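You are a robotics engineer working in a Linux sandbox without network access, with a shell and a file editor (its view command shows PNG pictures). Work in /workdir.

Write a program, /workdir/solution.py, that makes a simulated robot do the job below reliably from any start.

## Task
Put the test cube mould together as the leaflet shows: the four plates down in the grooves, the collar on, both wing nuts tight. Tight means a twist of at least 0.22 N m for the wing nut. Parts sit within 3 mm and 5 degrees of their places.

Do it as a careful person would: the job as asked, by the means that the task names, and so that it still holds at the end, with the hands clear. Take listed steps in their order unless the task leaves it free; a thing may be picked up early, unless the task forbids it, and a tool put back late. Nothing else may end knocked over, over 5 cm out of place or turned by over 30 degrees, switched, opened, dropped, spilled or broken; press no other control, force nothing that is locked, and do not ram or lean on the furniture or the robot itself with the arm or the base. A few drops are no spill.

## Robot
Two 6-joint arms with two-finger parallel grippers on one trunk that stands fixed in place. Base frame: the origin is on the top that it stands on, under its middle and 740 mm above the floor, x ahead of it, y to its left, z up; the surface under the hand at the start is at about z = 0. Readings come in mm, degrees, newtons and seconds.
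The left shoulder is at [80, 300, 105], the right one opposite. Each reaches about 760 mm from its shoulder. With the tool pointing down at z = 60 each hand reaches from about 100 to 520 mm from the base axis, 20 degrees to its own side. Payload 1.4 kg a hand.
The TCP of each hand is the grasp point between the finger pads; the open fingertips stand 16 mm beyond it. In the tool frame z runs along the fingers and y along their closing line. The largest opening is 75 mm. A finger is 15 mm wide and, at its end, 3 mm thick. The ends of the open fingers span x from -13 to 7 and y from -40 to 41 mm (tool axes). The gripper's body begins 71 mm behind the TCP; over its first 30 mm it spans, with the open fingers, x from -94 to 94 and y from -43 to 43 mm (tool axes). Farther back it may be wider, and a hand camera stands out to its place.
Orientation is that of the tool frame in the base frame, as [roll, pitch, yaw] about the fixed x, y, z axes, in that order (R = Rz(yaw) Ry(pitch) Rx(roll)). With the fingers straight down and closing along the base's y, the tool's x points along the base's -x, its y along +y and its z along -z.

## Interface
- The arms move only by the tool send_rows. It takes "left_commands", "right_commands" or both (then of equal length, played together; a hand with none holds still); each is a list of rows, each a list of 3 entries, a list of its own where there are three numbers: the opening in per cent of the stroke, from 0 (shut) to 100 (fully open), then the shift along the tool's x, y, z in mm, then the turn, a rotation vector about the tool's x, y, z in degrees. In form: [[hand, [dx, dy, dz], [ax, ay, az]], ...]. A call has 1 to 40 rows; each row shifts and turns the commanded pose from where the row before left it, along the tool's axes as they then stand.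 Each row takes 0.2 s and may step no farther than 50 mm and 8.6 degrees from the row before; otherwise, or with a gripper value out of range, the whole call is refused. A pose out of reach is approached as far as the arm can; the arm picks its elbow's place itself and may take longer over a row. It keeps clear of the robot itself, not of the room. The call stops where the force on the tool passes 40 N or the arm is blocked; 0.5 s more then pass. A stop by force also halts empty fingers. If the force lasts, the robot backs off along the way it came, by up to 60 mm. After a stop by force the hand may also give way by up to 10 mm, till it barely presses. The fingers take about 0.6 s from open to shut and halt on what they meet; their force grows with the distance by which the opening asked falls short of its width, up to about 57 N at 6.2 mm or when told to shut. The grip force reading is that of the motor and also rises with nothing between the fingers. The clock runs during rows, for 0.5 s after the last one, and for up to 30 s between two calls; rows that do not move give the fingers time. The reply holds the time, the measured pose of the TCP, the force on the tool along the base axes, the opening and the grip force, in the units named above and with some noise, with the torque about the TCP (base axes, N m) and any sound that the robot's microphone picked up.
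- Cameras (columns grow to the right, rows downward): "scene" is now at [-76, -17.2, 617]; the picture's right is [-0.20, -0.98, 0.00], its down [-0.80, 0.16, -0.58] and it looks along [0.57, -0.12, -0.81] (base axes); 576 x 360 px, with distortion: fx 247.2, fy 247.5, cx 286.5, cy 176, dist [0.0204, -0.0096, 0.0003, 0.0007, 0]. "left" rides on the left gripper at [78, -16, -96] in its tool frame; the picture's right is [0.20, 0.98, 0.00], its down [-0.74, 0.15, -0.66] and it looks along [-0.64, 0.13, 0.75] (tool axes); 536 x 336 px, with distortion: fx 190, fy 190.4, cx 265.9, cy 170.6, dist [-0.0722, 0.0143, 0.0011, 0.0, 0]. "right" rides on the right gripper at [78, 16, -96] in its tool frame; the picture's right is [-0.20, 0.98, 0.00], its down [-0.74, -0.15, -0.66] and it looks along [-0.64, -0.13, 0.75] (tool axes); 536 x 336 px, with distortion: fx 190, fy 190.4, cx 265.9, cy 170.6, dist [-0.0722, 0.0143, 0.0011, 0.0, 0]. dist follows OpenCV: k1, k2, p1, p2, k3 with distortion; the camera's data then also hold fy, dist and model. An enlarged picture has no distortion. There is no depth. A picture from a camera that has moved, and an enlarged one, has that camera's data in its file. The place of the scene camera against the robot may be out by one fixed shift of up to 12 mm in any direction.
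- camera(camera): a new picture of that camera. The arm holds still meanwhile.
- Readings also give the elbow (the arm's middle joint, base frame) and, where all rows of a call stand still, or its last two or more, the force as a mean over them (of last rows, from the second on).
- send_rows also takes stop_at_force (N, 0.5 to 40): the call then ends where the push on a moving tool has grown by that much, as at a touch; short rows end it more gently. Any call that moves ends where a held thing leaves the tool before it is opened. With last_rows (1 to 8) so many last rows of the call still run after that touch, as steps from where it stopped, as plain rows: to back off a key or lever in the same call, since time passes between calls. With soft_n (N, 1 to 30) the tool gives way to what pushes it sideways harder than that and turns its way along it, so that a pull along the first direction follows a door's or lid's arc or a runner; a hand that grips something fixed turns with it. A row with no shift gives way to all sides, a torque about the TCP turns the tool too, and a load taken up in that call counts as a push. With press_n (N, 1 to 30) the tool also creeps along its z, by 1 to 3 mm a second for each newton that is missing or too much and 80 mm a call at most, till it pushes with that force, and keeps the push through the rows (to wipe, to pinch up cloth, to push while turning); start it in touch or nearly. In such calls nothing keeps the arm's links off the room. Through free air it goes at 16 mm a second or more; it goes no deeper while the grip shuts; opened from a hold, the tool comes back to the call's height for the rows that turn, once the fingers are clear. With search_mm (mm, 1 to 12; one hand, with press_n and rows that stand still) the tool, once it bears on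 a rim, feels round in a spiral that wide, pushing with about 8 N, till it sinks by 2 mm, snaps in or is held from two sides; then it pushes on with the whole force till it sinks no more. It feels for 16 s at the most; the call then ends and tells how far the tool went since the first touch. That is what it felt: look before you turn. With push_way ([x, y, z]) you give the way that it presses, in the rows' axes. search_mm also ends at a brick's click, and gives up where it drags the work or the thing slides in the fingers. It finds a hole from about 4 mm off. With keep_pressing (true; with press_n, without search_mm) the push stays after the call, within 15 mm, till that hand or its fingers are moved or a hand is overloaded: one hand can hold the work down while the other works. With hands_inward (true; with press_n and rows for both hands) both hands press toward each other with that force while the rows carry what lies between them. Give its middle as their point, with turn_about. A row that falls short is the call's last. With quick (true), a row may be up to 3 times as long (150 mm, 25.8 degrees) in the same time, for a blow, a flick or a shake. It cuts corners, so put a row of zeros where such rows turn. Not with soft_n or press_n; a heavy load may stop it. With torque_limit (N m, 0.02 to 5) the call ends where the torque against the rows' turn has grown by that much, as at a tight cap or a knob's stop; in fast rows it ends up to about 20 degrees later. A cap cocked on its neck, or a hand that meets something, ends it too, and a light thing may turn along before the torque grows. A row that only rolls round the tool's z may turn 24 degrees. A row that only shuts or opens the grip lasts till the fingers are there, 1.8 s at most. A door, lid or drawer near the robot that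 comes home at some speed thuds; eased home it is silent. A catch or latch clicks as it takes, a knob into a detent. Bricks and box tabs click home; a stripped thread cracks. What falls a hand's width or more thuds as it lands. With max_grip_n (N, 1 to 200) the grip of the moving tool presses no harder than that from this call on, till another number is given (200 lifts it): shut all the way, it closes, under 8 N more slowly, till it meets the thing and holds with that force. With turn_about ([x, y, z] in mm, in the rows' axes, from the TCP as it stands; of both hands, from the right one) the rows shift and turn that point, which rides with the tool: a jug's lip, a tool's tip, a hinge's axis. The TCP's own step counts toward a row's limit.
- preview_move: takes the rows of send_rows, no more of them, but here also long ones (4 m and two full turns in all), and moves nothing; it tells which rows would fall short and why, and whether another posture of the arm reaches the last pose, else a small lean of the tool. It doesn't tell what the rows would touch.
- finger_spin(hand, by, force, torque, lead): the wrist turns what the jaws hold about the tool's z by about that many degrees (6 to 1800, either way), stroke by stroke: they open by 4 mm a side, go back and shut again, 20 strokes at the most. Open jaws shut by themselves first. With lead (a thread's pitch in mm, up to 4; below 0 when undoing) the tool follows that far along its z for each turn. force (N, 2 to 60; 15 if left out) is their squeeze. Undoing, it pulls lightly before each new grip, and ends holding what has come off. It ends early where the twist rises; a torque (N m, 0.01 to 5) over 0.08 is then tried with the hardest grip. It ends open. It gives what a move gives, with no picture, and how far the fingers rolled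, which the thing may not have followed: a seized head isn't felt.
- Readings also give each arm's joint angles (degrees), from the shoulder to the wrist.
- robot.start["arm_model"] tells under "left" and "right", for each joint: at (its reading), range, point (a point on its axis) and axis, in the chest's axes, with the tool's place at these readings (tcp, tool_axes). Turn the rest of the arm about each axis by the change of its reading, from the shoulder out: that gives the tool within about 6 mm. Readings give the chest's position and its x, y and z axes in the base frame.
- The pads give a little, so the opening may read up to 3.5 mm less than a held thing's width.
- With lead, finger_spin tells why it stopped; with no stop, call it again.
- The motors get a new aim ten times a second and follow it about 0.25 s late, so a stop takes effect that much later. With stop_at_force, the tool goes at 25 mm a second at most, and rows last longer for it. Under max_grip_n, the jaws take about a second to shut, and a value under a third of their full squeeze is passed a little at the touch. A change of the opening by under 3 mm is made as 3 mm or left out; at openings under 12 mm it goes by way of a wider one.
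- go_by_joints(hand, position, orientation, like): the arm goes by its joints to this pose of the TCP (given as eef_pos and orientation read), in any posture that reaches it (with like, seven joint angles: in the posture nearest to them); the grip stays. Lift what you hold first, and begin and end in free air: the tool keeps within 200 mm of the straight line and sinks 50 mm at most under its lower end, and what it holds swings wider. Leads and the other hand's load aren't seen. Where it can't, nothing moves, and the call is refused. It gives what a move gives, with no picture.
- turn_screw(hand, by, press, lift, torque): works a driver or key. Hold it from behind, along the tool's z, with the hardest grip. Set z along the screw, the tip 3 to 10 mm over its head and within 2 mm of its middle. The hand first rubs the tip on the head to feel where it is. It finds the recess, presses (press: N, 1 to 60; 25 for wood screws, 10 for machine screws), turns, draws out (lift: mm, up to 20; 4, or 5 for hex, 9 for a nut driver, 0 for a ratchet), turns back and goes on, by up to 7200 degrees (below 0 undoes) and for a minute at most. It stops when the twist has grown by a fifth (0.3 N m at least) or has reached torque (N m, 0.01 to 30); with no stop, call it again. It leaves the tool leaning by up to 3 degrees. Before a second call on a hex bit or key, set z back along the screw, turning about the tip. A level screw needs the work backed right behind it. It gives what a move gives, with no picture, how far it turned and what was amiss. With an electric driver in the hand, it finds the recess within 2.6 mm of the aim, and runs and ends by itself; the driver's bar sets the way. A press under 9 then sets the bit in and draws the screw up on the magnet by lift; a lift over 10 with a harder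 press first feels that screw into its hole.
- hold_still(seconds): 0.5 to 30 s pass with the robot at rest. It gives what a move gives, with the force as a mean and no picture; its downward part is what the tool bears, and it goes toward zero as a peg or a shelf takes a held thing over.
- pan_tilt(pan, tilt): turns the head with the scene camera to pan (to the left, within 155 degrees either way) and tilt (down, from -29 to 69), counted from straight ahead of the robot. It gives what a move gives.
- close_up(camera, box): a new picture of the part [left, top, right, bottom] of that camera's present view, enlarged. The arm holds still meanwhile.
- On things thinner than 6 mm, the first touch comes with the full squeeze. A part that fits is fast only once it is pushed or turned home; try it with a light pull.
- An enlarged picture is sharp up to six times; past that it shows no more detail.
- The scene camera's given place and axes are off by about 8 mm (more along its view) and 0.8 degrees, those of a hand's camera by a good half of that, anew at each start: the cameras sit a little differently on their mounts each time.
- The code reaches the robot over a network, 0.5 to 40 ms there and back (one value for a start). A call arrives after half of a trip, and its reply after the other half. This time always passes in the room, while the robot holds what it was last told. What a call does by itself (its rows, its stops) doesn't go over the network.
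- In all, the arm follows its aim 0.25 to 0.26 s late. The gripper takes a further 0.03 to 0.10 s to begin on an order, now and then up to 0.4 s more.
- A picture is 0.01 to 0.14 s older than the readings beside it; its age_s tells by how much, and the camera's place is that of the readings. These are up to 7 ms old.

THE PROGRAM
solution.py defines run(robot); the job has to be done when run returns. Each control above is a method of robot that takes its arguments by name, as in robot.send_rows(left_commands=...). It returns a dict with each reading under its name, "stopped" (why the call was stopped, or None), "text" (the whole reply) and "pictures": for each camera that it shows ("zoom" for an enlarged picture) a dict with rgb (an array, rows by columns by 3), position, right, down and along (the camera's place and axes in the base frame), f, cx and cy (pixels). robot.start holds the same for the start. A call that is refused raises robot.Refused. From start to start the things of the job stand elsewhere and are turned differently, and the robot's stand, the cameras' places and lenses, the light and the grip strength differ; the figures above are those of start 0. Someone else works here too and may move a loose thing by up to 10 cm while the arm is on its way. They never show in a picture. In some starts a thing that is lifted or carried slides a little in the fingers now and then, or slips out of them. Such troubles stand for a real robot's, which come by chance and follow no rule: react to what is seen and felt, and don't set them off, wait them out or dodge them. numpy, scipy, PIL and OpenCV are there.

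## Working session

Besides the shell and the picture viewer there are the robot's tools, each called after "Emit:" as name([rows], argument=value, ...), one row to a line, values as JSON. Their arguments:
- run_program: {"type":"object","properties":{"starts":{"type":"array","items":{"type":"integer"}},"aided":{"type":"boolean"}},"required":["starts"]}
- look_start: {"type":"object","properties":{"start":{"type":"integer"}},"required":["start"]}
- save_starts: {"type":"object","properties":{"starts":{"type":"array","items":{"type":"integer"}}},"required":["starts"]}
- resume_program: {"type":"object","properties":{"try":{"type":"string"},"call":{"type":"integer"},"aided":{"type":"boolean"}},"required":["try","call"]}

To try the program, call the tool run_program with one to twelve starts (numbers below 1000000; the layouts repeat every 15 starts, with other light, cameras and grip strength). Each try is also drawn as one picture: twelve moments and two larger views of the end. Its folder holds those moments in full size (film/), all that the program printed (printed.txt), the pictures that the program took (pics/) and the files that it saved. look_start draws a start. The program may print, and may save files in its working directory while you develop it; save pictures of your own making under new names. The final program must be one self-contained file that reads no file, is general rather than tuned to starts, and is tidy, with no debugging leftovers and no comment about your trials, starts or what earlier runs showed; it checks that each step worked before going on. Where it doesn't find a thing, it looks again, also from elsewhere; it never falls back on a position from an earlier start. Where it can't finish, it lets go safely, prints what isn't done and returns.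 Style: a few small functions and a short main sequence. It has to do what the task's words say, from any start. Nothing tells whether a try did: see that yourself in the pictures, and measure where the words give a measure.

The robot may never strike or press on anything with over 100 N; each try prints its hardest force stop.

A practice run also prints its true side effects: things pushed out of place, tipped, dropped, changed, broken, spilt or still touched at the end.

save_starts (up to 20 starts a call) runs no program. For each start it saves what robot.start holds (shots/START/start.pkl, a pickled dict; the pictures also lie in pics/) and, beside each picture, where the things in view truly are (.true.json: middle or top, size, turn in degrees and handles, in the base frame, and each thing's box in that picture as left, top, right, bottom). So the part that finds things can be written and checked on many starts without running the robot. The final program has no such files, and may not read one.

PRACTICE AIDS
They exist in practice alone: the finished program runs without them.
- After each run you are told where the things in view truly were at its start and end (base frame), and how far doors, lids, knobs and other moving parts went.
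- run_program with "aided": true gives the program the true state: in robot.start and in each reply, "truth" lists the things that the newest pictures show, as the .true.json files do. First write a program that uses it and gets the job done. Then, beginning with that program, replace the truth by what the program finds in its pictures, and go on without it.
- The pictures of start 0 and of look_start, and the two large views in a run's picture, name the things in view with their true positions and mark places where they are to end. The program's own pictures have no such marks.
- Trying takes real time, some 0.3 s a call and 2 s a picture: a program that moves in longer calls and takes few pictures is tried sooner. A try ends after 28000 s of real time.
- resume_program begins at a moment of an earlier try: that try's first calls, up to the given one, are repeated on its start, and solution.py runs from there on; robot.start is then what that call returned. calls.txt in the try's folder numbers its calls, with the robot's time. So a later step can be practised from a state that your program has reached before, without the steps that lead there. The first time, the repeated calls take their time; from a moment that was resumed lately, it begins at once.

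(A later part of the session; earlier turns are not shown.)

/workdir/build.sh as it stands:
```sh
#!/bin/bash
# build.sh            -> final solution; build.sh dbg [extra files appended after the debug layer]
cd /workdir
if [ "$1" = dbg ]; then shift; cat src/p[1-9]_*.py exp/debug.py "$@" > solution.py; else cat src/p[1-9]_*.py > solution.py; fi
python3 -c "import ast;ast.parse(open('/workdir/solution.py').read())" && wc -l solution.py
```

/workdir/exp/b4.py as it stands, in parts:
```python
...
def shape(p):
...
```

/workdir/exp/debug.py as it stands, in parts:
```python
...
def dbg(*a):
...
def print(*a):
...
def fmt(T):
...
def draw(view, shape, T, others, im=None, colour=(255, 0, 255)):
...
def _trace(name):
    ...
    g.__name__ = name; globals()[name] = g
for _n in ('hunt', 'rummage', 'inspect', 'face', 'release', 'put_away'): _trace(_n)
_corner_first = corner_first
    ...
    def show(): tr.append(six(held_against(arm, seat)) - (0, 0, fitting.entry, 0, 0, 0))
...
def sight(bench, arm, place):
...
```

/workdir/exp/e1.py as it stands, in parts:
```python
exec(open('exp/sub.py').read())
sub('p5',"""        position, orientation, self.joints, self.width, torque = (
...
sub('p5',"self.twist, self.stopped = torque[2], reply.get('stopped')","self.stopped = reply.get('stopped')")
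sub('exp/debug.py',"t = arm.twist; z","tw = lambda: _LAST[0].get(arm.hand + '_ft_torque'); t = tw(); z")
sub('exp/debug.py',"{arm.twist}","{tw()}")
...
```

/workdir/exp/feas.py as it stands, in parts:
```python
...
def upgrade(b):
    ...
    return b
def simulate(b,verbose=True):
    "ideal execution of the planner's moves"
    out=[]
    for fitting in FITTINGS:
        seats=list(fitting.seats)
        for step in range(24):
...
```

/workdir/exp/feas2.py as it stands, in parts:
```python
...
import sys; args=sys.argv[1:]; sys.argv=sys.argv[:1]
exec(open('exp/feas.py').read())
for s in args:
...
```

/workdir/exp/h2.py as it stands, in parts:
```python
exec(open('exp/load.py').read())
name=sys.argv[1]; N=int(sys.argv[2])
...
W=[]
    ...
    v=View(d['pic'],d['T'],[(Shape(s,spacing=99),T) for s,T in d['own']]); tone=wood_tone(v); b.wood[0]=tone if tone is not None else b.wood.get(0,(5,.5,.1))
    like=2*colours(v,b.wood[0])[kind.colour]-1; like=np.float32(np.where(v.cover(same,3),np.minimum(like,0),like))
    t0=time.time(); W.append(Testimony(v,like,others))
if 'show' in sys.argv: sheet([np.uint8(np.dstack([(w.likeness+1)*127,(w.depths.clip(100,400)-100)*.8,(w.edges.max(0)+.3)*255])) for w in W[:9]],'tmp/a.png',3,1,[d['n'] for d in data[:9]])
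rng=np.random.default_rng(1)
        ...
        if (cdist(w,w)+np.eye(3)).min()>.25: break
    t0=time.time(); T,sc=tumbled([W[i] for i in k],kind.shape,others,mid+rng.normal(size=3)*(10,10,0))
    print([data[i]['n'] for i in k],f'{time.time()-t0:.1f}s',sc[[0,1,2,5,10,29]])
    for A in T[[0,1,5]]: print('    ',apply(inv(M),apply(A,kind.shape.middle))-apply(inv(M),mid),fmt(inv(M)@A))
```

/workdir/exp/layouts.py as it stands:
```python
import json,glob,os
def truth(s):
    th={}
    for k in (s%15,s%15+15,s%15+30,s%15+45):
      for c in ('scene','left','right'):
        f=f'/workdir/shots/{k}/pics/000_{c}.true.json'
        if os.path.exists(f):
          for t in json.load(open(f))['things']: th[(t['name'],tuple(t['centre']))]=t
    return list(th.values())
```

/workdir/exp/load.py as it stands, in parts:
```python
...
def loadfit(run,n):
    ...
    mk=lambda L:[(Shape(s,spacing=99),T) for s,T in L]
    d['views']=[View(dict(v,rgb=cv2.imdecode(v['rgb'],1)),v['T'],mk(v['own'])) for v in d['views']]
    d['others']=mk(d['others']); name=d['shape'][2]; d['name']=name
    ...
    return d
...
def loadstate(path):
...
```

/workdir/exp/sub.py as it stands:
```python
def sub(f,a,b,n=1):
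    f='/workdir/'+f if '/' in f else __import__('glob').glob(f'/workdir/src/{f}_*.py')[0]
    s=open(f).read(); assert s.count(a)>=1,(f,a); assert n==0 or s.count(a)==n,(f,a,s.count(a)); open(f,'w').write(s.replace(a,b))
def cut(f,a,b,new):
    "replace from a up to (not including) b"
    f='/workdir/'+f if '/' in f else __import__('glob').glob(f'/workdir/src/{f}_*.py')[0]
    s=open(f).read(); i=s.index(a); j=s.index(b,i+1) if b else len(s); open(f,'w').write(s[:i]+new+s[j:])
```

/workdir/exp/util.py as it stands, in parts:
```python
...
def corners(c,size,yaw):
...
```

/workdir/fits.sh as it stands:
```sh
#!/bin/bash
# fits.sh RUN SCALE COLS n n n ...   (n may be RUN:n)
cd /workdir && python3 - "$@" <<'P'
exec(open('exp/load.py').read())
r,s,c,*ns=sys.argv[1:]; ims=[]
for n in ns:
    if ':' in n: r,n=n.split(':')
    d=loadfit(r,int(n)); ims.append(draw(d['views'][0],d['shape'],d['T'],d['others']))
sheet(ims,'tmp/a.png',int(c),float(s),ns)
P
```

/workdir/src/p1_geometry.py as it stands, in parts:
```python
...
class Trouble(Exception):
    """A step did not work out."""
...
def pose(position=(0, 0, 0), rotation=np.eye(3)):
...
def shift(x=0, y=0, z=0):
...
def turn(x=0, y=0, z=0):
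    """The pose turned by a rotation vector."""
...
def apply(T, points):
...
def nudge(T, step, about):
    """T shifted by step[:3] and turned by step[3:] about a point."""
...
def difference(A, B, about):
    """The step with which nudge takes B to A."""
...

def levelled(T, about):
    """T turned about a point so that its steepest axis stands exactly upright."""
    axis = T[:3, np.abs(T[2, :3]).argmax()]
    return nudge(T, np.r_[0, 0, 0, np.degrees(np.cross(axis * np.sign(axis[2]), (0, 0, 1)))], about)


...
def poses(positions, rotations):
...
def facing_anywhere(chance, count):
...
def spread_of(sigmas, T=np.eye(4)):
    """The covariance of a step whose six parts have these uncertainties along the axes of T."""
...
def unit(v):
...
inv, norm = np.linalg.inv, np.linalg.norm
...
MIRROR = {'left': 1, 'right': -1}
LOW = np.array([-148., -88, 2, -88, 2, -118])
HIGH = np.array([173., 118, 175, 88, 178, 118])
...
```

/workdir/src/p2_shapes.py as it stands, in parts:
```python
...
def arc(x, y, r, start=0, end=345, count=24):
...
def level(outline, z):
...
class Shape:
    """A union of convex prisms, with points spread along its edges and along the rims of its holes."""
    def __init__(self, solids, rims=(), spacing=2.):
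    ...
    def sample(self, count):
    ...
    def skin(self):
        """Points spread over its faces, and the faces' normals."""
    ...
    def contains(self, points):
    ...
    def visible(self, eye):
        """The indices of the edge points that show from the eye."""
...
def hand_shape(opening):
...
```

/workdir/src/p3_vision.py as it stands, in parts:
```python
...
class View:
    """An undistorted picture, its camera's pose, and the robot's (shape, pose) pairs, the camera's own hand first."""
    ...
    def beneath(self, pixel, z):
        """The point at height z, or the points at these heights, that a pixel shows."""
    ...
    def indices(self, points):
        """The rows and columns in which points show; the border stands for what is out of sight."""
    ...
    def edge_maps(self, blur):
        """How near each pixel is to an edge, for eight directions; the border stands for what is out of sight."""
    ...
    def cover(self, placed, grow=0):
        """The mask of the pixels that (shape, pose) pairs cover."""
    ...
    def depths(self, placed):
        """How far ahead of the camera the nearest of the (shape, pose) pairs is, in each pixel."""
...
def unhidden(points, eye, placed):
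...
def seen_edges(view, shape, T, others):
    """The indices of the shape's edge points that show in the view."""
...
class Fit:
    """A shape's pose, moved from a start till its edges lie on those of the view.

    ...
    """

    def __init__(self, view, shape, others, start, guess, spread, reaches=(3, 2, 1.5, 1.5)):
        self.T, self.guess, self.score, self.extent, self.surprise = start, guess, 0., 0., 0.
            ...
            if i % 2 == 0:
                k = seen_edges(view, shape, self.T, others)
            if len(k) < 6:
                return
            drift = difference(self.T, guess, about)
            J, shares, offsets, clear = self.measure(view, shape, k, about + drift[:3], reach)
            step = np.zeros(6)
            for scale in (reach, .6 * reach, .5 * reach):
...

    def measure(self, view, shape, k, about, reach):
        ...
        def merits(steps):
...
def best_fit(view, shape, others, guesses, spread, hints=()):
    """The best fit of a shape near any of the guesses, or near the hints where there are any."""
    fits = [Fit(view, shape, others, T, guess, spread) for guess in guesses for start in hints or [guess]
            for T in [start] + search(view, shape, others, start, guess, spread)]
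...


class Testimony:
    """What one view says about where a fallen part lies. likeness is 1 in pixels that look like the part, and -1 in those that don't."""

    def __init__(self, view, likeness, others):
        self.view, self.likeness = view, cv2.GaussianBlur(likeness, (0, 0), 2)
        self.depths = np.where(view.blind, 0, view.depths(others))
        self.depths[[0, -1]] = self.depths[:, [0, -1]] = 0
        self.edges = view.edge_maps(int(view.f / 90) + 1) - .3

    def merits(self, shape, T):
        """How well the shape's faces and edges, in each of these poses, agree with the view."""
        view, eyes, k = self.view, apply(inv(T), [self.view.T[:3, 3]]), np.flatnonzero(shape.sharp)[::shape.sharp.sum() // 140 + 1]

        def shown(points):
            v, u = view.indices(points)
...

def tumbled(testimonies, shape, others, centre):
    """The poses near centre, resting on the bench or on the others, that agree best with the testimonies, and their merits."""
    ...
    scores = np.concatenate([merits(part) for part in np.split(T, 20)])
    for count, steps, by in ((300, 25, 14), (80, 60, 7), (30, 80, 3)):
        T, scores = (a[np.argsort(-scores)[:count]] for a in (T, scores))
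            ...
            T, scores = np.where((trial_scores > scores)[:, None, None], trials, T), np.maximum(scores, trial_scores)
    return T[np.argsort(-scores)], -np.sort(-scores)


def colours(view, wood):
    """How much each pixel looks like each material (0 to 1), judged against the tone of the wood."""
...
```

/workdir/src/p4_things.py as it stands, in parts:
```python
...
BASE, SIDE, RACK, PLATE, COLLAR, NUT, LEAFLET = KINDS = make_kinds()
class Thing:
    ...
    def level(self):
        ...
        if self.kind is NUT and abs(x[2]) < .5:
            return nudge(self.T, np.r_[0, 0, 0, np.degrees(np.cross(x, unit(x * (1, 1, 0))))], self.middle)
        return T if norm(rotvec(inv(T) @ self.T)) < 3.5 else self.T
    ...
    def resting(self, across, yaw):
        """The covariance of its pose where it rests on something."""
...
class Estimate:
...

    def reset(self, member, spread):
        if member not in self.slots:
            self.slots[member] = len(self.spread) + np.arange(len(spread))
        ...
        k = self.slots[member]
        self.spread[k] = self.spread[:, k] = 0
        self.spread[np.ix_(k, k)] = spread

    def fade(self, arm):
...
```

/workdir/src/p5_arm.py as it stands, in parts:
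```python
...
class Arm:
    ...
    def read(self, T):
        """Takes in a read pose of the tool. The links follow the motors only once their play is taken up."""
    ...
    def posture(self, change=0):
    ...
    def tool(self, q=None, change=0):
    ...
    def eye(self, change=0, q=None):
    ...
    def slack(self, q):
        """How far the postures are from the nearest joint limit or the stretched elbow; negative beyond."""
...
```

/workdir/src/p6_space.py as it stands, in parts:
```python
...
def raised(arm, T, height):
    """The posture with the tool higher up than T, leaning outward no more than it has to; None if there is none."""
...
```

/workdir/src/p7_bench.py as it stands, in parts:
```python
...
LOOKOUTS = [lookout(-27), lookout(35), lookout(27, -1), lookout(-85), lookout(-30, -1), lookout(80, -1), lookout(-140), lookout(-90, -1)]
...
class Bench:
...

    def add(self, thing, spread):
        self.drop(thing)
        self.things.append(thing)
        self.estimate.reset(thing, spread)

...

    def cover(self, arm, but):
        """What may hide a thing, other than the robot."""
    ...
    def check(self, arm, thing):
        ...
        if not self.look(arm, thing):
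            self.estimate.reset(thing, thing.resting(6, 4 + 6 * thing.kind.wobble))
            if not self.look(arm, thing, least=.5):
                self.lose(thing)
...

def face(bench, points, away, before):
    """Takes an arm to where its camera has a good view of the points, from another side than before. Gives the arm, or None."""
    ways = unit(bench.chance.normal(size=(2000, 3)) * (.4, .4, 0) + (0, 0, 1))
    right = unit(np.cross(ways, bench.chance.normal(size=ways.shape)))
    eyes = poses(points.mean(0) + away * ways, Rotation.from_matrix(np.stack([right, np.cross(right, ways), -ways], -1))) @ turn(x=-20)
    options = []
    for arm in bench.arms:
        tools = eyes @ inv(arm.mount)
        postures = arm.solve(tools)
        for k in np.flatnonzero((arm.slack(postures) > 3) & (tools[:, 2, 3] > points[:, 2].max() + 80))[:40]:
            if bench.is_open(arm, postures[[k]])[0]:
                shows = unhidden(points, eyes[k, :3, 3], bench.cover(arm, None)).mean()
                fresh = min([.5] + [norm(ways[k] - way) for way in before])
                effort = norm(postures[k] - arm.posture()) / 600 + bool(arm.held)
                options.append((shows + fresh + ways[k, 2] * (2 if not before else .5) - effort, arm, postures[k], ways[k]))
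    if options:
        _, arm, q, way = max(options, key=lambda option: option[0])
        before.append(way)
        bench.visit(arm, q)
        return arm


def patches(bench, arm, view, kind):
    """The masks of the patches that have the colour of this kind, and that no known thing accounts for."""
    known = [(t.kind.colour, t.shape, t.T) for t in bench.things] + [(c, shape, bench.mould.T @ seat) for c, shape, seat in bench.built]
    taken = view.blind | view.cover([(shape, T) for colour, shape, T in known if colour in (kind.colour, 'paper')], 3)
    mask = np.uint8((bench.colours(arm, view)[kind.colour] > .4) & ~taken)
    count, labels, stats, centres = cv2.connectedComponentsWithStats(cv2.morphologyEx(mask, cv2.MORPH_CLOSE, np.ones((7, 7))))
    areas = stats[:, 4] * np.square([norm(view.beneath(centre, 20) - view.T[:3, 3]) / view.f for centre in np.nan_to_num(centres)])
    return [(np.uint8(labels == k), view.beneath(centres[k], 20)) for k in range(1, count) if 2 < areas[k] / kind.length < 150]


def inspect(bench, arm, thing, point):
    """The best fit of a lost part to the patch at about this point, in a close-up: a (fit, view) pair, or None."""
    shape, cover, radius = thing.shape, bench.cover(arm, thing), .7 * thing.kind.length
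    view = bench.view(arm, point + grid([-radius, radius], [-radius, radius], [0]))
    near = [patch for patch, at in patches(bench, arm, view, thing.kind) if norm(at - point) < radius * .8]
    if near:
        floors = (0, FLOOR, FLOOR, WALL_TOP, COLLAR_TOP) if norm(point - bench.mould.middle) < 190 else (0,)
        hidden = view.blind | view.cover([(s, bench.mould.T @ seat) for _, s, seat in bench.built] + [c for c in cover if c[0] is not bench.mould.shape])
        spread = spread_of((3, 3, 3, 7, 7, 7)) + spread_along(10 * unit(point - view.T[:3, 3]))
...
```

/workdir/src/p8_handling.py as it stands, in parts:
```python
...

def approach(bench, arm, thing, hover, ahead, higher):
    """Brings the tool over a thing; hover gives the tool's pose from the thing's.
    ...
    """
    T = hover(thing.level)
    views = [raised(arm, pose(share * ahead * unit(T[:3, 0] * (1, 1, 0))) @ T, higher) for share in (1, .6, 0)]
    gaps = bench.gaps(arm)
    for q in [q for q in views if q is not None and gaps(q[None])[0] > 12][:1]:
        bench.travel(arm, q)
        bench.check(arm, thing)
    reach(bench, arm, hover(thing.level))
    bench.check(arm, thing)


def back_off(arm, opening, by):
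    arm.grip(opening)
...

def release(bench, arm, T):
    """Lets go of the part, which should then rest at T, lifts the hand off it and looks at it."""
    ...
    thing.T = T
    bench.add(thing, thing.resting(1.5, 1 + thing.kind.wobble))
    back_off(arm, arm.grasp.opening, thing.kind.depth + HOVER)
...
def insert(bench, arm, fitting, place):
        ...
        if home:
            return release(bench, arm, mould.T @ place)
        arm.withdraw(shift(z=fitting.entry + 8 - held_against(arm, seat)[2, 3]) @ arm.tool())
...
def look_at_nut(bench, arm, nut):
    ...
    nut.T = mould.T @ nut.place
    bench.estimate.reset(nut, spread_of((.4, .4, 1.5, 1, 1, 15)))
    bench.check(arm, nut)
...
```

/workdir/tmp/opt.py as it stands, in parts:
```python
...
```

View /workdir/tmp/a.png

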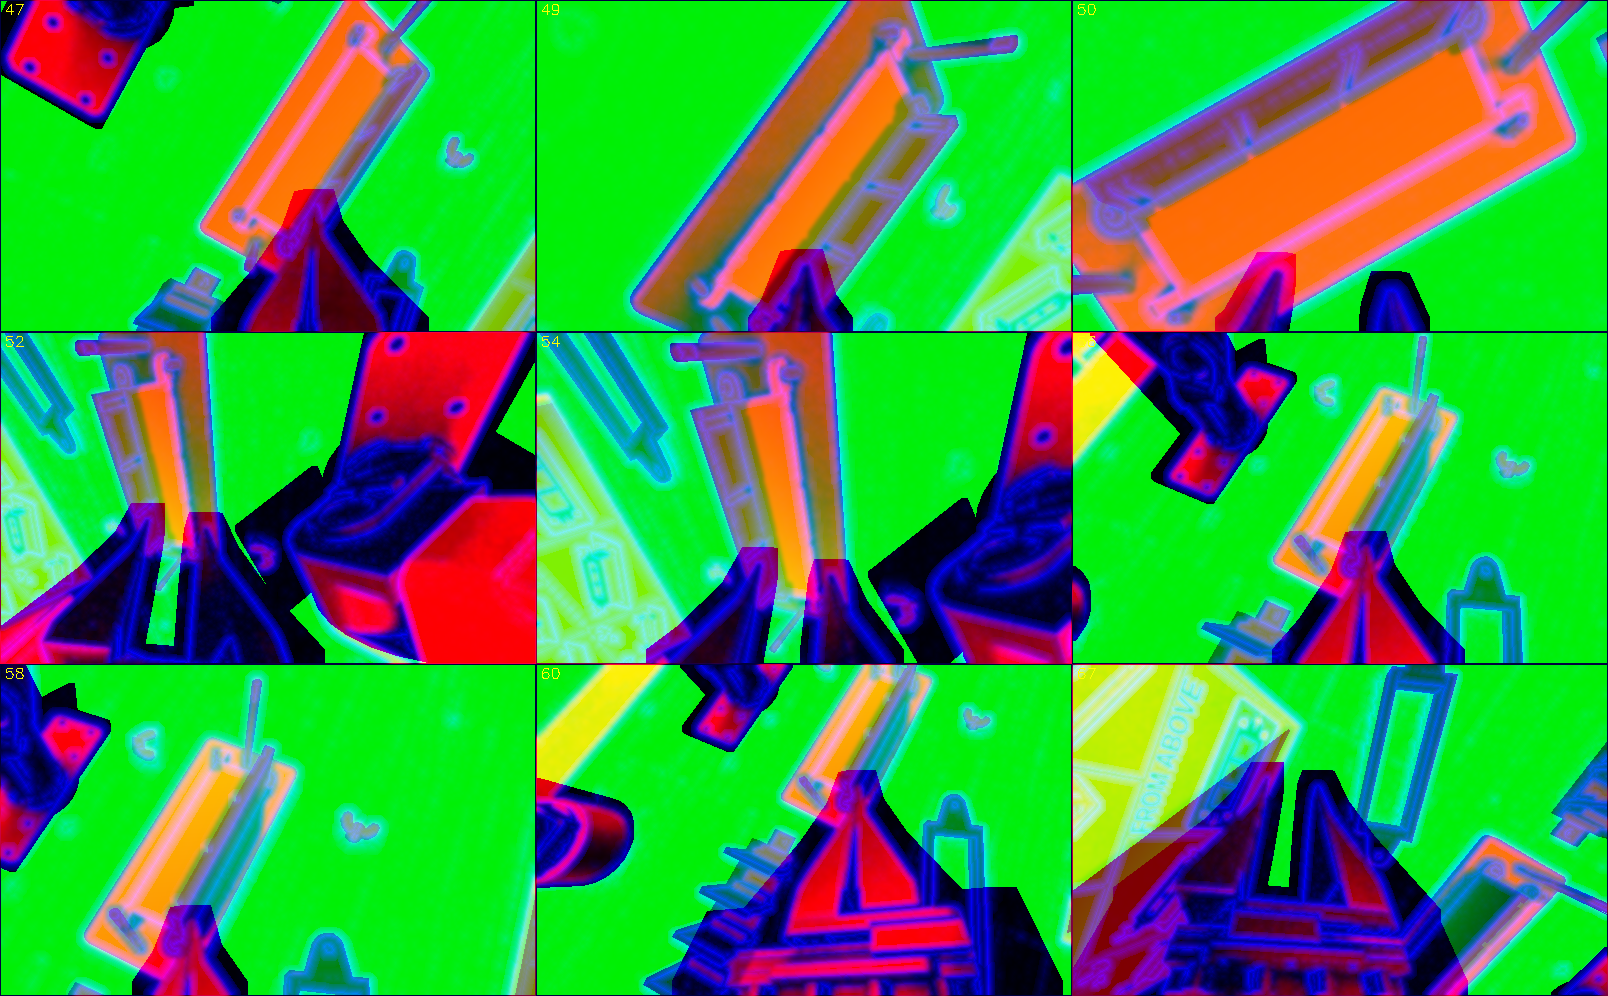

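```bash
cd /workdir && cat > tmp/e.py <<'EOF'
exec(open('exp/sub.py').read())
sub('p3','''    """A shape's pose, moved from a start till its edges lie on those of the view.''','''    """A shape's pose, moved from a start till its edges lie on those of the views.''')
sub('p3','def __init__(self, view, shape, others, start, guess, spread, reaches=(3, 2, 1.5, 1.5)):','def __init__(self, views, shape, others, start, guess, spread, reaches=(3, 2, 1.5, 1.5)):')
sub('p3','''                k = seen_edges(view, shape, self.T, others)
            if len(k) < 6:
                return
            drift = difference(self.T, guess, about)
            J, shares, offsets, clear = self.measure(view, shape, k, about + drift[:3], reach)
''','''                seen = [(view, k) for view in views for k in [seen_edges(view, shape, self.T, others)] if len(k) > 5]
            if not seen:
                return
            drift = difference(self.T, guess, about)
            J, shares, offsets, clear = map(np.concatenate, zip(*(self.measure(view, shape, k, about + drift[:3], reach) for view, k in seen)))
''')
sub('p3','fits = [Fit(view, shape, others, T, guess, spread)','fits = [Fit([view], shape, others, T, guess, spread)')
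sub('p3','''    return T[np.argsort(-scores)], -np.sort(-scores)
''','''    views, loose = [testimony.view for testimony in testimonies], spread_of((4, 4, 4, 8, 8, 8))
    flips = [pose(shape.middle) @ turn(*axis) @ pose(-shape.middle) for axis in 180 * np.eye(4, 3)]
    for starts in (lambda: T, lambda: T[np.argsort(-scores)[:3], None] @ flips):
        fits = [Fit(views, shape, others, start, start, loose, (9, 6, 4, 3, 2, 2)) for start in starts().reshape(-1, 4, 4)]
        T = np.array([fit.T for fit in fits])
        scores = merits(T) + np.array([(fit.score - .3) * fit.extent for fit in fits]) / max(fit.extent + 1 for fit in fits)
    global FS; FS = np.array([f.score for f in fits])[np.argsort(-scores)]
    return T[np.argsort(-scores)], -np.sort(-scores)
''')
sub('p3','(30, 80, 3))','(20, 60, 3))')
sub('exp/h2.py',"like=np.float32(np.where(v.cover(same,3),np.minimum(like,0),like))","""base=v.cover([(Shape(BASE.shape.solids[:1],spacing=99),M)],2); cov=v.cover(same,3); bare=base&~cov&~v.blind
    if kind.colour=='metal' and bare.any(): like=np.where(base,np.minimum(like,np.clip((v.tone[...,0]-np.percentile(v.tone[...,0][bare],35)-.3)*4,-.3,1)),like)
    like=np.float32(np.where(cov,np.minimum(like,0),like))""")
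sub('exp/h2.py',"sc[[0,1,2,5,10,29]])","sc[:8],FS[:4])")
sub('exp/h2.py',"T[[0,1,5]]","T[:2]")
EOF
python3 tmp/e.py; python3 - plate 6 < exp/h2.py & python3 - side 6 show < exp/h2.py > tmp/o.txt; wait; cat tmp/o.txt
```

```text
[82, 84, 80] 5.9s [0.91 0.91 0.85 0.84 0.82 0.81 0.81 0.81] [0.61 0.61 0.68 0.68]
     [0.73 1.   1.65] (16.8,-24.0,12.9|-90.6,4.9,-0.1)
     [0.73 1.   1.65] (16.8,-24.0,12.9|90.6,-4.9,179.9)
[72, 80, 66] 5.8s [0.83 0.83 0.83 0.76 0.76 0.76 0.72 0.71] [0.73 0.73 0.73 0.73]
     [-0.04  0.73 -1.6 ] (15.9,25.7,9.0|89.0,-6.1,0.5)
     [-0.04  0.73 -1.6 ] (15.9,25.7,9.0|89.0,-6.1,0.5)
[80, 72, 84] 6.4s [0.88 0.88 0.87 0.86 0.86 0.86 0.86 0.86] [0.75 0.75 0.75 0.77]
     [ 0.25  0.13 -0.54] (16.4,-24.9,10.5|90.2,1.1,-179.9)
     [ 0.25  0.13 -0.54] (16.4,-24.9,10.5|-90.2,-1.1,0.1)
[85, 82, 72] 6.5s [0.99 0.99 0.98 0.95 0.95 0.95 0.93 0.93] [0.66 0.66 0.67 0.65]
     [ 0.53 -0.07 -1.34] (16.8,-25.1,10.2|91.3,-6.0,-179.8)
     [ 0.53 -0.06 -1.34] (16.8,-25.1,10.2|91.3,-6.0,-179.8)
[84, 79, 87] 5.8s [0.92 0.92 0.91 0.91 0.91 0.9  0.9  0.9 ] [0.77 0.77 0.76 0.75]
     [ 0.11  0.94 -0.31] (16.2,25.9,10.6|89.7,-1.0,0.1)
     [ 0.1   0.94 -0.31] (16.2,25.9,10.6|89.8,-1.0,0.1)
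[77, 72, 84] 6.1s [1.16 1.16 1.16 1.15 1.15 1.15 1.08 1.08] [0.8  0.79 0.79 0.8 ]
     [-0.07  0.85 -0.06] (15.9,25.8,11.0|-90.2,0.7,-179.7)
     [-0.07  0.85 -0.06] (15.9,25.8,11.0|-90.2,0.7,-179.7)
[71, 74, 49] 7.8s [0.47 0.47 0.47 0.38 0.38 0.38 0.27 0.27] [0.73 0.73 0.73 0.52]
     [1.29 6.09 4.74] (0.6,25.1,17.7|-85.3,-0.1,179.9)
     [1.29 6.09 4.74] (0.6,25.1,17.7|-85.3,-0.1,179.9)
[49, 73, 60] 8.9s [0.53 0.53 0.53 0.45 0.45 0.45 0.39 0.39] [0.74 0.74 0.74 0.48]
     [1.21 6.09 4.67] (0.5,25.1,17.6|-85.3,0.1,-180.0)
     [1.21 6.09 4.67] (0.5,25.1,17.6|-85.3,0.1,-180.0)
[72, 56, 49] 8.8s [0.58 0.57 0.57 0.52 0.52 0.52 0.37 0.37] [0.71 0.71 0.71 0.51]
     [1.32 6.06 4.78] (0.7,25.0,17.7|-85.2,-0.1,179.9)
     [1.32 6.06 4.78] (0.7,25.0,17.7|-85.2,-0.1,179.9)
[74, 58, 50] 8.6s [0.64 0.64 0.64 0.57 0.57 0.57 0.51 0.51] [0.8 0.8 0.8 0.5]
     [1.04 6.24 4.22] (0.4,25.2,17.3|-85.7,0.1,179.9)
     [1.04 6.24 4.22] (0.4,25.2,17.3|-85.7,0.1,179.9)
[73, 60, 71] 6.3s [0.45 0.45 0.45 0.4  0.4  0.39 0.23 0.23] [0.76 0.76 0.76 0.52]
     [1.15 6.16 3.66] (0.6,25.2,17.7|-87.8,-0.1,179.8)
     [1.15 6.17 3.66] (0.6,25.2,17.7|-87.8,-0.1,179.8)
[60, 52, 71] 7.4s [0.57 0.57 0.57 0.56 0.56 0.56 0.4  0.4 ] [0.72 0.72 0.72 0.54]
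     [1.22 6.01 4.55] (0.6,25.0,17.7|-85.9,-0.1,179.9)
     [1.22 6.01 4.55] (0.6,25.0,17.7|-85.9,-0.1,179.9)
```

```bash
cd /workdir && ls runs/025_start5 runs/026_start5; grep -E "PLAN|HOME|TROUBLE" runs/026_start5/dbg.txt | cut -c1-110 | tail -12; cat runs/025_start5/printed.txt | head
```

```text
runs/025_start5:
calls.txt
dbg.txt
film
film.png
fits
obs.pkl
pics
printed.txt
solution.py
states

runs/026_start5:
calls.txt
dbg.txt
film
film.png
fits
obs.pkl
pics
printed.txt
solution.py
states
[195 t618] PLAN 41.9 pick right side(228.2,231.8,109.7|108.3,-59.7,71.9) g14 6.6s
[201 t652] TROUBLE the side is not where it was
[227 t718] PLAN 32.2 pick left side(586.9,130.8,53.5|-16.8,-27.8,-172.3) g32 5.5s
[233 t766] TROUBLE the side is not where it was
[238 t772] PLAN 21.7 pick right side(328.9,159.2,93.4|-98.8,-38.6,3.2) g23 5.3s
[246 t822] TROUBLE the side stands the other way round
[246 t822] PLAN 21.0 pick left side(361.2,156.5,93.5|98.8,38.6,-177.6) g15 5.1s
[254 t861] TROUBLE the side is not where it was
[266 t900] PLAN 0.0 pick left side(299.1,290.7,11.0|0.4,0.2,87.9) g6 0.1s
[278 t931] PLAN 0.0 insert left  (0.0,29.5,8.0|0.0,0.0,180.0) 0.1s
[310 t1059] HOME side
[310 t1059] TROUBLE end of test
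Giving up: too much has gone wrong. Not done: 1 x side, 4 x plate, 1 x collar, 2 x nut, tightening the nuts
```

```bash
cd /workdir && cat > tmp/e.py <<'EOF'
exec(open('exp/sub.py').read())
cut('p3','def tumbled(','def colours(','''class Inquest:
    """Finds how a fallen part lies near one of the centres, from several testimonies and from what it could rest on."""

    def __init__(self, testimonies, shape, others, centres):
        self.testimonies, self.shape, self.others, self.centres = testimonies, shape, others, centres
        self.chance, self.size = np.random.default_rng(0), np.ptp(shape.corners[:, 0])
        self.above = View({'rgb': np.zeros((500, 500, 3)), 'f': 1e5, 'cx': 250, 'cy': 250}, shift(*centres[0, :2], 1e5) @ turn(x=180))
        ground = np.maximum(1e5 - self.above.depths(others), 0)
        self.grounds = np.array([change(ground, np.ones((5, 5))) for change in (cv2.erode, cv2.dilate)])

    def gaps(self, T):
        """How high the part's points are above what lies beneath, with that taken a little narrower and a little wider."""
        points = apply(T, np.r_[self.shape.sample(100), self.shape.skin[0][:50]])
        v, u = self.above.indices(points)
        return points[..., 2] - self.grounds[:, v, u]

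    def merits(self, T):
        sunk, aloft = self.gaps(T)
        unlikely = (-sunk - 1).clip(0, 8).mean(1) / 4 + (aloft.min(1) - 1).clip(0, 10) / 60
        return np.mean([testimony.merits(self.shape, T) for testimony in self.testimonies], 0) - unlikely

    def shaken(self, T, by):
        steps = self.chance.normal(size=(len(T), 6)) * by * self.chance.random((len(T), 1)) * (self.chance.random((len(T), 6)) < .6)
        turns = Rotation.from_rotvec(steps[:, 3:] * 2 / (self.size + 40)) * Rotation.from_matrix(T[:, :3, :3])
        return poses(apply(T, [self.shape.middle])[:, 0] + steps[:, :3], turns) @ pose(-self.shape.middle)

    def guesses(self, count=8000):
        """Drops the part at random and shakes the best of those poses into better ones."""
        chance = self.chance
        square = facing_anywhere(chance, count) * Rotation.create_group('O')[chance.integers(24, size=count)]
        places = chance.choice(self.centres, count) + chance.normal(size=(count, 3)) * (4 + self.size / 8)
        T = self.shaken(poses(places, square) @ pose(-self.shape.middle), 25)
        T[:, 2, 3] -= self.gaps(T).min(2)[chance.integers(2, size=count), np.arange(count)]
        scores = np.concatenate([self.merits(part) for part in np.split(T, 20)])
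        for kept, steps, by in ((300, 25, 14), (80, 60, 7), (20, 60, 3)):
            T, scores = (a[np.argsort(-scores)[:kept]] for a in (T, scores))
            for _ in range(steps):
                trials = self.shaken(T, by)
                trial_scores = self.merits(trials)
                T, scores = np.where((trial_scores > scores)[:, None, None], trials, T), np.maximum(scores, trial_scores)
        return T

    def ranked(self, starts, tilt):
        """The fits from these poses, which may tilt by so much, as (merit, fit) pairs with the best first."""
        views, spread = [testimony.view for testimony in self.testimonies], spread_of((4, 4, 4, tilt, tilt, 8))
        fits = [Fit(views, self.shape, self.others, T, T, spread, (9, 6, 4, 3, 2, 2)) for T in starts]
        edges = np.array([(fit.score - .3) * fit.extent for fit in fits]) / max(fit.extent + 1 for fit in fits)
        return sorted(zip(self.merits(np.array([fit.T for fit in fits])) + edges, fits), key=lambda pair: -pair[0])

    def verdict(self):
        """The best (merit, fit) pair; the part is rather taken to lie square than askew."""
        middle = self.shape.middle
        flips = [pose(middle) @ turn(*axis) @ pose(-middle) for axis in 180 * np.eye(4, 3)]
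        starts = [fit.T @ flip for _, fit in self.ranked(self.guesses(), 8)[:3] for flip in flips]
        askew, square = self.ranked(starts, 8)[0], self.ranked([levelled(T, apply(T, middle)) for T in starts], .1)[0]
        return askew if askew[0] > square[0] + .1 else square


''')
sub('p1','''    axis = T[:3, np.abs(T[2, :3]).argmax()]
    return nudge(T, np.r_[0, 0, 0, np.degrees(np.cross(axis * np.sign(axis[2]), (0, 0, 1)))], about)
''','''    axis = T[:3, np.abs(T[2, :3]).argmax()]
    return aligned(T, axis, (0, 0, np.sign(axis[2])), about)
''')
sub('p1','def levelled(T, about):','''def aligned(T, way, goal, about):
    """T turned about a point by the least turn that takes one direction to another."""
    across = np.cross(way, goal)
    return nudge(T, np.r_[0, 0, 0, unit(across) * np.degrees(np.arctan2(norm(across), np.dot(way, goal)))], about)


def levelled(T, about):''')
sub('p4',"return nudge(self.T, np.r_[0, 0, 0, np.degrees(np.cross(x, unit(x * (1, 1, 0))))], self.middle)","return aligned(self.T, x, x * (1, 1, 0), self.middle)")
sub('p4','''    def reset(self, member, spread):
        if member''','''    def reset(self, member, spread, against=None):
        """Starts afresh on a member with this covariance, which may be one against another member."""
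        if member''')
sub('p4','''        self.spread[k] = self.spread[:, k] = 0
        self.spread[np.ix_(k, k)] = spread
''','''        self.spread[k] = self.spread[self.slots[against]] if against else 0
        self.spread[:, k] = self.spread[:, self.slots[against]] if against else 0
        self.spread[np.ix_(k, k)] += spread

    def loosen(self, arm):
        k = self.slots[arm][12:]
        self.spread[k, k] += (3 * arm.LOCAL)**2
''')
sub('p7','''    def add(self, thing, spread):
        self.drop(thing)
        self.things.append(thing)
        self.estimate.reset(thing, spread)''','''    def add(self, thing, spread, against=None):
        self.drop(thing)
        self.things.append(thing)
        self.estimate.reset(thing, spread, against)''')
sub('p7','''            self.estimate.reset(thing, thing.resting(6, 4 + 6 * thing.kind.wobble))
''','''            self.estimate.reset(thing, thing.resting(6, 4 + 6 * thing.kind.wobble), thing)
            self.estimate.loosen(arm)
''')
sub('p7','''    def cover(self, arm, but):''','''    def coloured(self, *colours):
        """The (shape, pose) pairs of the known things and of the mould's parts that have one of these colours."""
        parts = [(t.kind.colour, t.shape, t.T) for t in self.things] + [(c, shape, self.mould.T @ seat) for c, shape, seat in self.built]
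        return [(shape, T) for colour, shape, T in parts if colour in colours]

    def cover(self, arm, but):''')
cut('p7','def face(',None,'''def face(bench, points, away, before):
    """Takes an arm to where its camera has a good view of the points, from another side than before. Gives the arm, or None."""
    centre, options = points.mean(0), []
    for arm in bench.arms:
        postures = bench.chance.uniform(LOW + 7, HIGH - 7, (40000, 6))
        postures[:, 0] = np.degrees(np.arctan2(300 - centre[1] * MIRROR[arm.hand], centre[0] - 60)) + postures[:, 0] / 3
        eyes = arm.eye(q=postures)
        X, ways = apply(inv(eyes), [centre])[:, 0], unit(eyes[:, :3, 3] - centre)
        good = (np.abs(X - X[:, 2:] * (0, -.4, 0) - (0, 0, away)) < away * np.array((.6, .2, .3))).all(1) & (ways[:, 2] > .7)
        good = np.flatnonzero(good & (arm.slack(postures) > 3))[:200]
        for k in good[bench.is_open(arm, postures[good])] if len(good) else ():
            shows = unhidden(points, eyes[k, :3, 3], bench.cover(arm, None) + [(hand_shape(round(arm.width)), arm.tool(postures[k]))]).mean()
            fresh = min([.5] + [norm(ways[k] - way) for way in before])
            effort = norm(postures[k] - arm.posture()) / 600 + bool(arm.held)
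            options.append((2 * shows + 3 * fresh + ways[k, 2] * (1 if before else 3) - effort, arm, postures[k], ways[k]))
    if options:
        _, arm, q, way = max(options, key=lambda option: option[0])
        before.append(way)
        bench.visit(arm, q)
        return arm


def anchored_view(bench, arm, points=None):
    """A view whose pose has just been put right by a look at the mould, if that is in sight."""
    view = bench.view(arm)
    if bench.in_sight(view, bench.mould.shape, bench.mould.T) > .6:
        bench.estimate.loosen(arm)
        bench.look(arm, bench.mould, least=.45)
    return bench.view(arm, points)


def likeness(bench, arm, view, kind):
    """How much each pixel looks like a lost part of this kind, from -1 to 1; not above 0 where a known thing would look so."""
    like = 2 * bench.colours(arm, view)[kind.colour] - 1
    taken, dark = view.blind | view.cover(bench.coloured(kind.colour, 'paper'), 3), view.cover([(BASE.shape, bench.mould.T)], 2)
    if kind.colour == 'metal' and (dark & ~taken).any():
        brighter = view.tone[..., 0] - np.percentile(view.tone[dark & ~taken, 0], 35)
        like = np.where(dark, np.minimum(like, (4 * brighter - 1.2).clip(-.3, 1)), like)
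    return np.float32(np.where(taken, np.minimum(like, 0), like))


def traces(bench, arm, kind):
    """For each patch in the arm's view that could be a lost part: the points at different heights that it may show."""
    view = anchored_view(bench, arm)
    mask = cv2.morphologyEx(np.uint8(likeness(bench, arm, view, kind) > .01), cv2.MORPH_CLOSE, np.ones((3, 3)))
    count, _, stats, centres = cv2.connectedComponentsWithStats(mask)
    rays = [view.beneath(centre, np.array((12, 5, 12, 25, 45, 65, 88))) for centre in centres[1:]]
    return [ray for ray, area in zip(rays, stats[1:, 4]) if 1.5 < area * (norm(ray[0] - view.T[:3, 3]) / view.f)**2 / kind.length < 150]


def inspect(bench, thing, centres):
    """Looks from three sides whether a lost part lies at one of the centres, and if so counts it among the known things."""
    radius, testimonies, before, mould = .55 * thing.kind.length + 10, [], [], bench.mould
    for _ in range(3):
        arm = face(bench, centres[0] + level(arc(0, 0, radius / 2), 0), 190 + radius, before)
        if not arm:
            return
        view = anchored_view(bench, arm, (centres[:, None] + level(arc(0, 0, radius + 10), 0)).reshape(-1, 3))
        testimonies.append((Testimony(view, likeness(bench, arm, view, thing.kind), bench.cover(arm, thing)), inv(mould.T) @ view.T))
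    for testimony, against in testimonies:
        testimony.view.T = mould.T @ against
    merit, fit = Inquest([testimony for testimony, _ in testimonies], thing.shape, bench.cover(arm, thing), centres).verdict()
    if merit > .3:
        thing.T, thing.sure, thing.evidence = fit.T, True, 0
        bench.add(thing, spread_of((1.5, 1.5, 1, 1, 1, 2)) * (1 + thing.kind.wobble) / fit.score, mould)


def hunt(bench, thing):
    """Looks for a lost thing, first around where it was and then from the nearest lookouts."""
    place, before, tried = thing.middle * (1, 1, 0), [], []
    lookouts = sorted(((arm, q + bench.chance.uniform(-6, 6) * np.eye(6)[0]) for arm in bench.arms for q in LOOKOUTS),
                      key=lambda stop: norm(apply(stop[0].eye(q=stop[1]), (0, -60, 450))[:2] - place[:2]))
    for k in range(9):
        arm = face(bench, place + level(arc(0, 0, 60), 20), 300, before) if k < 3 else bench.visit(*lookouts[k - 3]) and lookouts[k - 3][0]
        if arm and thing is bench.mould:
            bench.scan(arm)
        elif arm:
            found = [centres for centres in traces(bench, arm, thing.kind) if norm(centres[0] - place) < 170 + 40 * k]
            found = [centres for centres in found if sum(norm(centres[0] - at) < 25 for at in tried) <= k // 3]
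            for centres in sorted(found, key=lambda centres: norm(centres[0] - place))[:2]:
                if thing in bench.lost:
                    tried.append(centres[0])
                    inspect(bench, thing, centres)
        if thing not in bench.lost:
            return
    raise Trouble(f'the {thing.kind.name} is not found')


''')
cut('p8','''    T = hover(thing.level)
    views = [raised''','def back_off','''    T = hover(thing.level)
    views = [raised(arm, pose(share * ahead * unit(T[:3, 0] * (1, 1, 0))) @ T, higher) for share in (1, .6, 0)]
    gaps = bench.gaps(arm)
    for q in [q for q in views if q is not None and gaps(q[None])[0] > 12][:1]:
        bench.travel(arm, q)
        take_bearings(bench, arm, thing)
    reach(bench, arm, hover(thing.level))
    take_bearings(bench, arm, thing)


''')
sub('p8','def approach(','''def take_bearings(bench, arm, thing):
    """Measures a thing anew; where the mould hides much of it, the mould instead."""
    mould, eye = bench.mould, arm.eye()[:3, 3]
    edges = apply(thing.T, thing.shape.points[thing.shape.visible(apply(inv(thing.T), eye))])
    bench.check(arm, thing if thing is mould or unhidden(edges, eye, [(mould.shape, mould.T)]).mean() > .65 else mould)


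def approach(''')
D='exp/debug.py'
sub(D,"for _n in ('hunt', 'rummage', 'inspect', 'face', 'release', 'put_away'): _trace(_n)","""for _n in ('hunt', 'release', 'put_away'): _trace(_n)
_traces = traces
def traces(*a): r = _traces(*a); dbg('traces', a[1].hand, *[c[0, :2].round() for c in r][:12]); return r
_verdict = Inquest.verdict
def verdict(self):
    t0 = _time.time(); r = _verdict(self); _N[0] += 1
    dbg(f'VERDICT#{_N[0]} at {self.centres[0]} merit {r[0]:.2f} score {r[1].score:.2f} {fmt(r[1].T)} mid {apply(r[1].T, self.shape.middle)} {_time.time()-t0:.1f}s')
    _pickle.dump(dict(views=[dict(rgb=cv2.imencode('.jpg', v.rgb, [1, 95, cv2.IMWRITE_JPEG_SAMPLING_FACTOR, cv2.IMWRITE_JPEG_SAMPLING_FACTOR_444])[1], f=v.f, cx=v.centre[0], cy=v.centre[1], T=v.T, own=[(s.solids, T) for s, T in v.own], like=np.int8(t.likeness * 100)) for t in self.testimonies for v in [t.view]],
                      shape=([], [], next(k.name for k in KINDS if k.shape is self.shape)), others=[([np.float32(x) for x in s.solids], T) for s, T in self.others], centres=self.centres, T=r[1].T), open(f'fits/{_N[0]:03d}.pkl', 'wb'))
    return r
Inquest.verdict = verdict""")
sub('exp/h2.py',"T,sc=tumbled([W[i] for i in k],kind.shape,others,mid+rng.normal(size=3)*(10,10,0))","m,fit=Inquest([W[i] for i in k],kind.shape,others,np.array([mid+rng.normal(size=3)*(10,10,0)+OFF])).verdict()")
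sub('exp/h2.py',"sc[:8],FS[:4])","f'{m:.2f} {fit.score:.2f}',fmt(inv(M)@fit.T))")
sub('exp/h2.py',"    for A in T[:2]","    for A in []")
sub('exp/h2.py',"rng=np","OFF=np.array([0,0,0.])\nrng=np")
sub('exp/load.py',"    d['views']=[View(","    d['likes']=[v.get('like') for v in d['views']]\n    d['views']=[View(")
sub('fits.sh' if 0 else './fits.sh',"ims.append(draw(d['views'][0],d['shape'],d['T'],d['others']))","ims+=[draw(v,d['shape'],d['T'],d['others']) for v in d['views']]; labs+=[n]*len(d['views'])")
sub('./fits.sh',"ims=[]","ims=[]; labs=[]")
sub('./fits.sh',"float(s),ns)","float(s),labs)")
EOF
python3 tmp/e.py; python3 - plate 8 < exp/h2.py & python3 - side 6 < exp/h2.py > tmp/o.txt; wait; cat tmp/o.txt
```

```text
[82, 84, 80] 6.1s 0.97 0.68 (16.0,25.9,10.7|90.1,-0.4,0.3)
[72, 80, 66] 6.1s 0.83 0.67 (16.0,24.6,9.3|90.1,-0.4,0.7)
[80, 72, 84] 6.5s 0.91 0.74 (16.1,25.5,10.7|90.1,-0.5,0.2)
[85, 82, 72] 7.0s 1.02 0.61 (15.9,25.9,10.8|90.1,-0.4,0.2)
[84, 79, 87] 6.2s 0.90 0.74 (16.1,25.9,10.6|90.1,-0.5,0.2)
[77, 72, 84] 6.5s 1.15 0.79 (15.9,25.8,11.1|-90.1,0.5,-179.7)
[78, 77, 66] 6.3s 1.12 0.74 (16.2,24.9,9.8|90.1,-0.4,0.3)
[75, 79, 77] 6.2s 1.18 0.84 (16.1,25.7,10.3|90.1,-0.4,0.3)
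[71, 74, 49] 8.8s 0.41 0.63 (0.6,24.9,18.1|-89.9,-0.2,179.8)
[49, 73, 60] 9.5s 0.46 0.61 (0.6,25.1,18.6|-89.9,-0.2,179.9)
[72, 56, 49] 9.5s 0.52 0.63 (0.6,25.0,18.2|-89.9,-0.2,179.9)
[74, 58, 50] 9.4s 0.64 0.68 (0.5,24.9,18.8|-89.8,-0.2,180.0)
[73, 60, 71] 7.9s 0.45 0.75 (0.5,25.4,17.6|-89.9,-0.2,179.7)
[60, 52, 71] 9.1s 0.56 0.68 (0.6,25.1,17.9|-89.9,-0.2,179.8)
```

```bash
cd /workdir && cat > tmp/e.py <<'EOF'
exec(open('exp/sub.py').read())
sub('p3','square[0] + .1','square[0] + .05')
cut('p3','class Testimony:','    def merits(self, shape, T):','''class Testimony:
    """What one view says about where a fallen part lies.

    likeness runs from -1 to 1 as a pixel looks like the part; taken marks where a known thing would look so too.
    """

    def __init__(self, view, likeness, taken, others):
        edges = view.edge_maps(int(view.f / 90) + 1) - .3
        likeness, self.edges = (np.where(taken, np.minimum(image, 0), image) for image in (likeness, edges))
        self.view, self.likeness = view, cv2.GaussianBlur(likeness, (0, 0), 2)
        self.depths = np.where(view.blind, 0, view.depths(others))
        self.depths[[0, -1]] = self.depths[:, [0, -1]] = 0

''')
sub('p7','''from -1 to 1; not above 0 where a known thing would look so."""''','''from -1 to 1, and where a known thing would look so too."""''')
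sub('p7','return np.float32(np.where(taken, np.minimum(like, 0), like))','return np.float32(like), taken')
sub('p7','''    mask = cv2.morphologyEx(np.uint8(likeness(bench, arm, view, kind) > .01), cv2.MORPH_CLOSE, np.ones((3, 3)))
''','''    like, taken = likeness(bench, arm, view, kind)
    mask = cv2.morphologyEx(np.uint8((like > 0) & ~taken), cv2.MORPH_CLOSE, np.ones((3, 3)))
''')
sub('p7','Testimony(view, likeness(bench','Testimony(view, *likeness(bench')
sub('exp/h2.py','Testimony(v,like,others)','Testimony(v,like,cov,others)')
sub('p8','def release(bench, arm, T):','def release(bench, arm, T, against=None):')
sub('p8','bench.add(thing, thing.resting(1.5, 1 + thing.kind.wobble))','bench.add(thing, thing.resting(1.5, 1 + thing.kind.wobble), against)')
sub('p8','return release(bench, arm, mould.T @ place)','return release(bench, arm, mould.T @ place, mould)')
sub('p8','spread_of((.4, .4, 1.5, 1, 1, 15)))','spread_of((.4, .4, 1.5, 1, 1, 15)), mould)')
sub('exp/feas.py','def simulate(b,verbose=True):','def simulate(b,todo=None):')
sub('exp/feas.py',"    for fitting in FITTINGS:\n        seats=list(fitting.seats)","    for fitting,seats in todo or [(f,list(f.seats)) for f in FITTINGS]:")
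EOF
python3 tmp/e.py; cat > exp/feas3.py <<'EOF'
import sys; args=sys.argv[1:]; sys.argv=sys.argv[:1]
exec(open('exp/feas.py').read())
E=lambda x,y,z,r,p,w: pose((x,y,z),Rotation.from_euler('xyz',(r,p,w),degrees=True).as_matrix())
for s in args:
  for name,P in (('cavity',E(16,25,11,90,0,0)),('cavity2',E(-50,-25,11,-90,0,0)),('table',E(30,-130,3,90,0,40)),('on walls',E(10,25,61,90,0,20)),('side table',E(0,-130,9.5,95.7,0,10))):
    t0=time.time(); side='side' in name
    b=upgrade(loadstate(f'025_start{s}/states/*_'+('side1.pkl' if side else 'plate4.pkl'))); f=FITTINGS[0 if side else 1]
    t=b.all(f.kind)[0]; b.things=[x for x in b.things if x.kind is not f.kind or x is t]; t.T=b.mould.level@P
    seat=[x for x in f.seats if not b.mould.shape.contains(apply(x,[(0,0,25)]))[0]][:2][-1:]
    try: r=simulate(b,[(f,seat)])
    except Trouble as e: r=[str(e)]
    print(s,name,' '.join(r),f'{time.time()-t0:.0f}s',flush=True)
EOF
python3 - 11 2 < exp/feas3.py & python3 - 5 13 < exp/feas3.py > tmp/o.txt 2>&1; wait; cat tmp/o.txt
```

```text
11 cavity DRAG plate [29. -3.] n=0 [inf] FAIL 17s
11 cavity2 DRAG plate [29. -2.] n=0 [inf] FAIL 16s
11 table plate:rg36/0°[13] HANDOVER(347.5,-89.1,128.9|53.0,29.1,-141.6) in[0] 29s
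11 on walls plate:rg45/42°[13] DOWN0 plate:lg6/0°[0] in[0] 30s
11 side table side:rg24/6°[13] HANDOVER(332.9,184.6,119.4|50.0,17.0,173.9) in[0] 15s
2 cavity DRAG plate [ 21. -14.] n=0 [inf] FAIL 16s
2 cavity2 DRAG plate [ 21. -14.] n=0 [inf] FAIL 17s
2 table DRAG plate [-101.   51.] n=5 [21] plate:lg41/0°[13] HANDOVER(484.2,-28.4,128.7|56.9,-46.2,12.0) in[0] 51s
2 on walls plate:lg41/0°[13] HANDOVER(414.5,71.7,113.3|29.0,-39.4,19.5) in[0] 29s
2 side table side:lg13/22°[14] HANDOVER(394.9,75.9,129.6|46.3,-19.7,-35.7) in[0] 15s
Traceback (most recent call last):
  File "<stdin>", line 7, in <module>
  File "<string>", line 29, in loadstate
IndexError: list index out of range
```

```bash
cd /workdir; echo "TIME_CAP=3300" > tmp/opt.py; ./build.sh dbg tmp/opt.py; python3 -m pyflakes solution.py 2>/dev/null | head
```

```text
2271 solution.py
```

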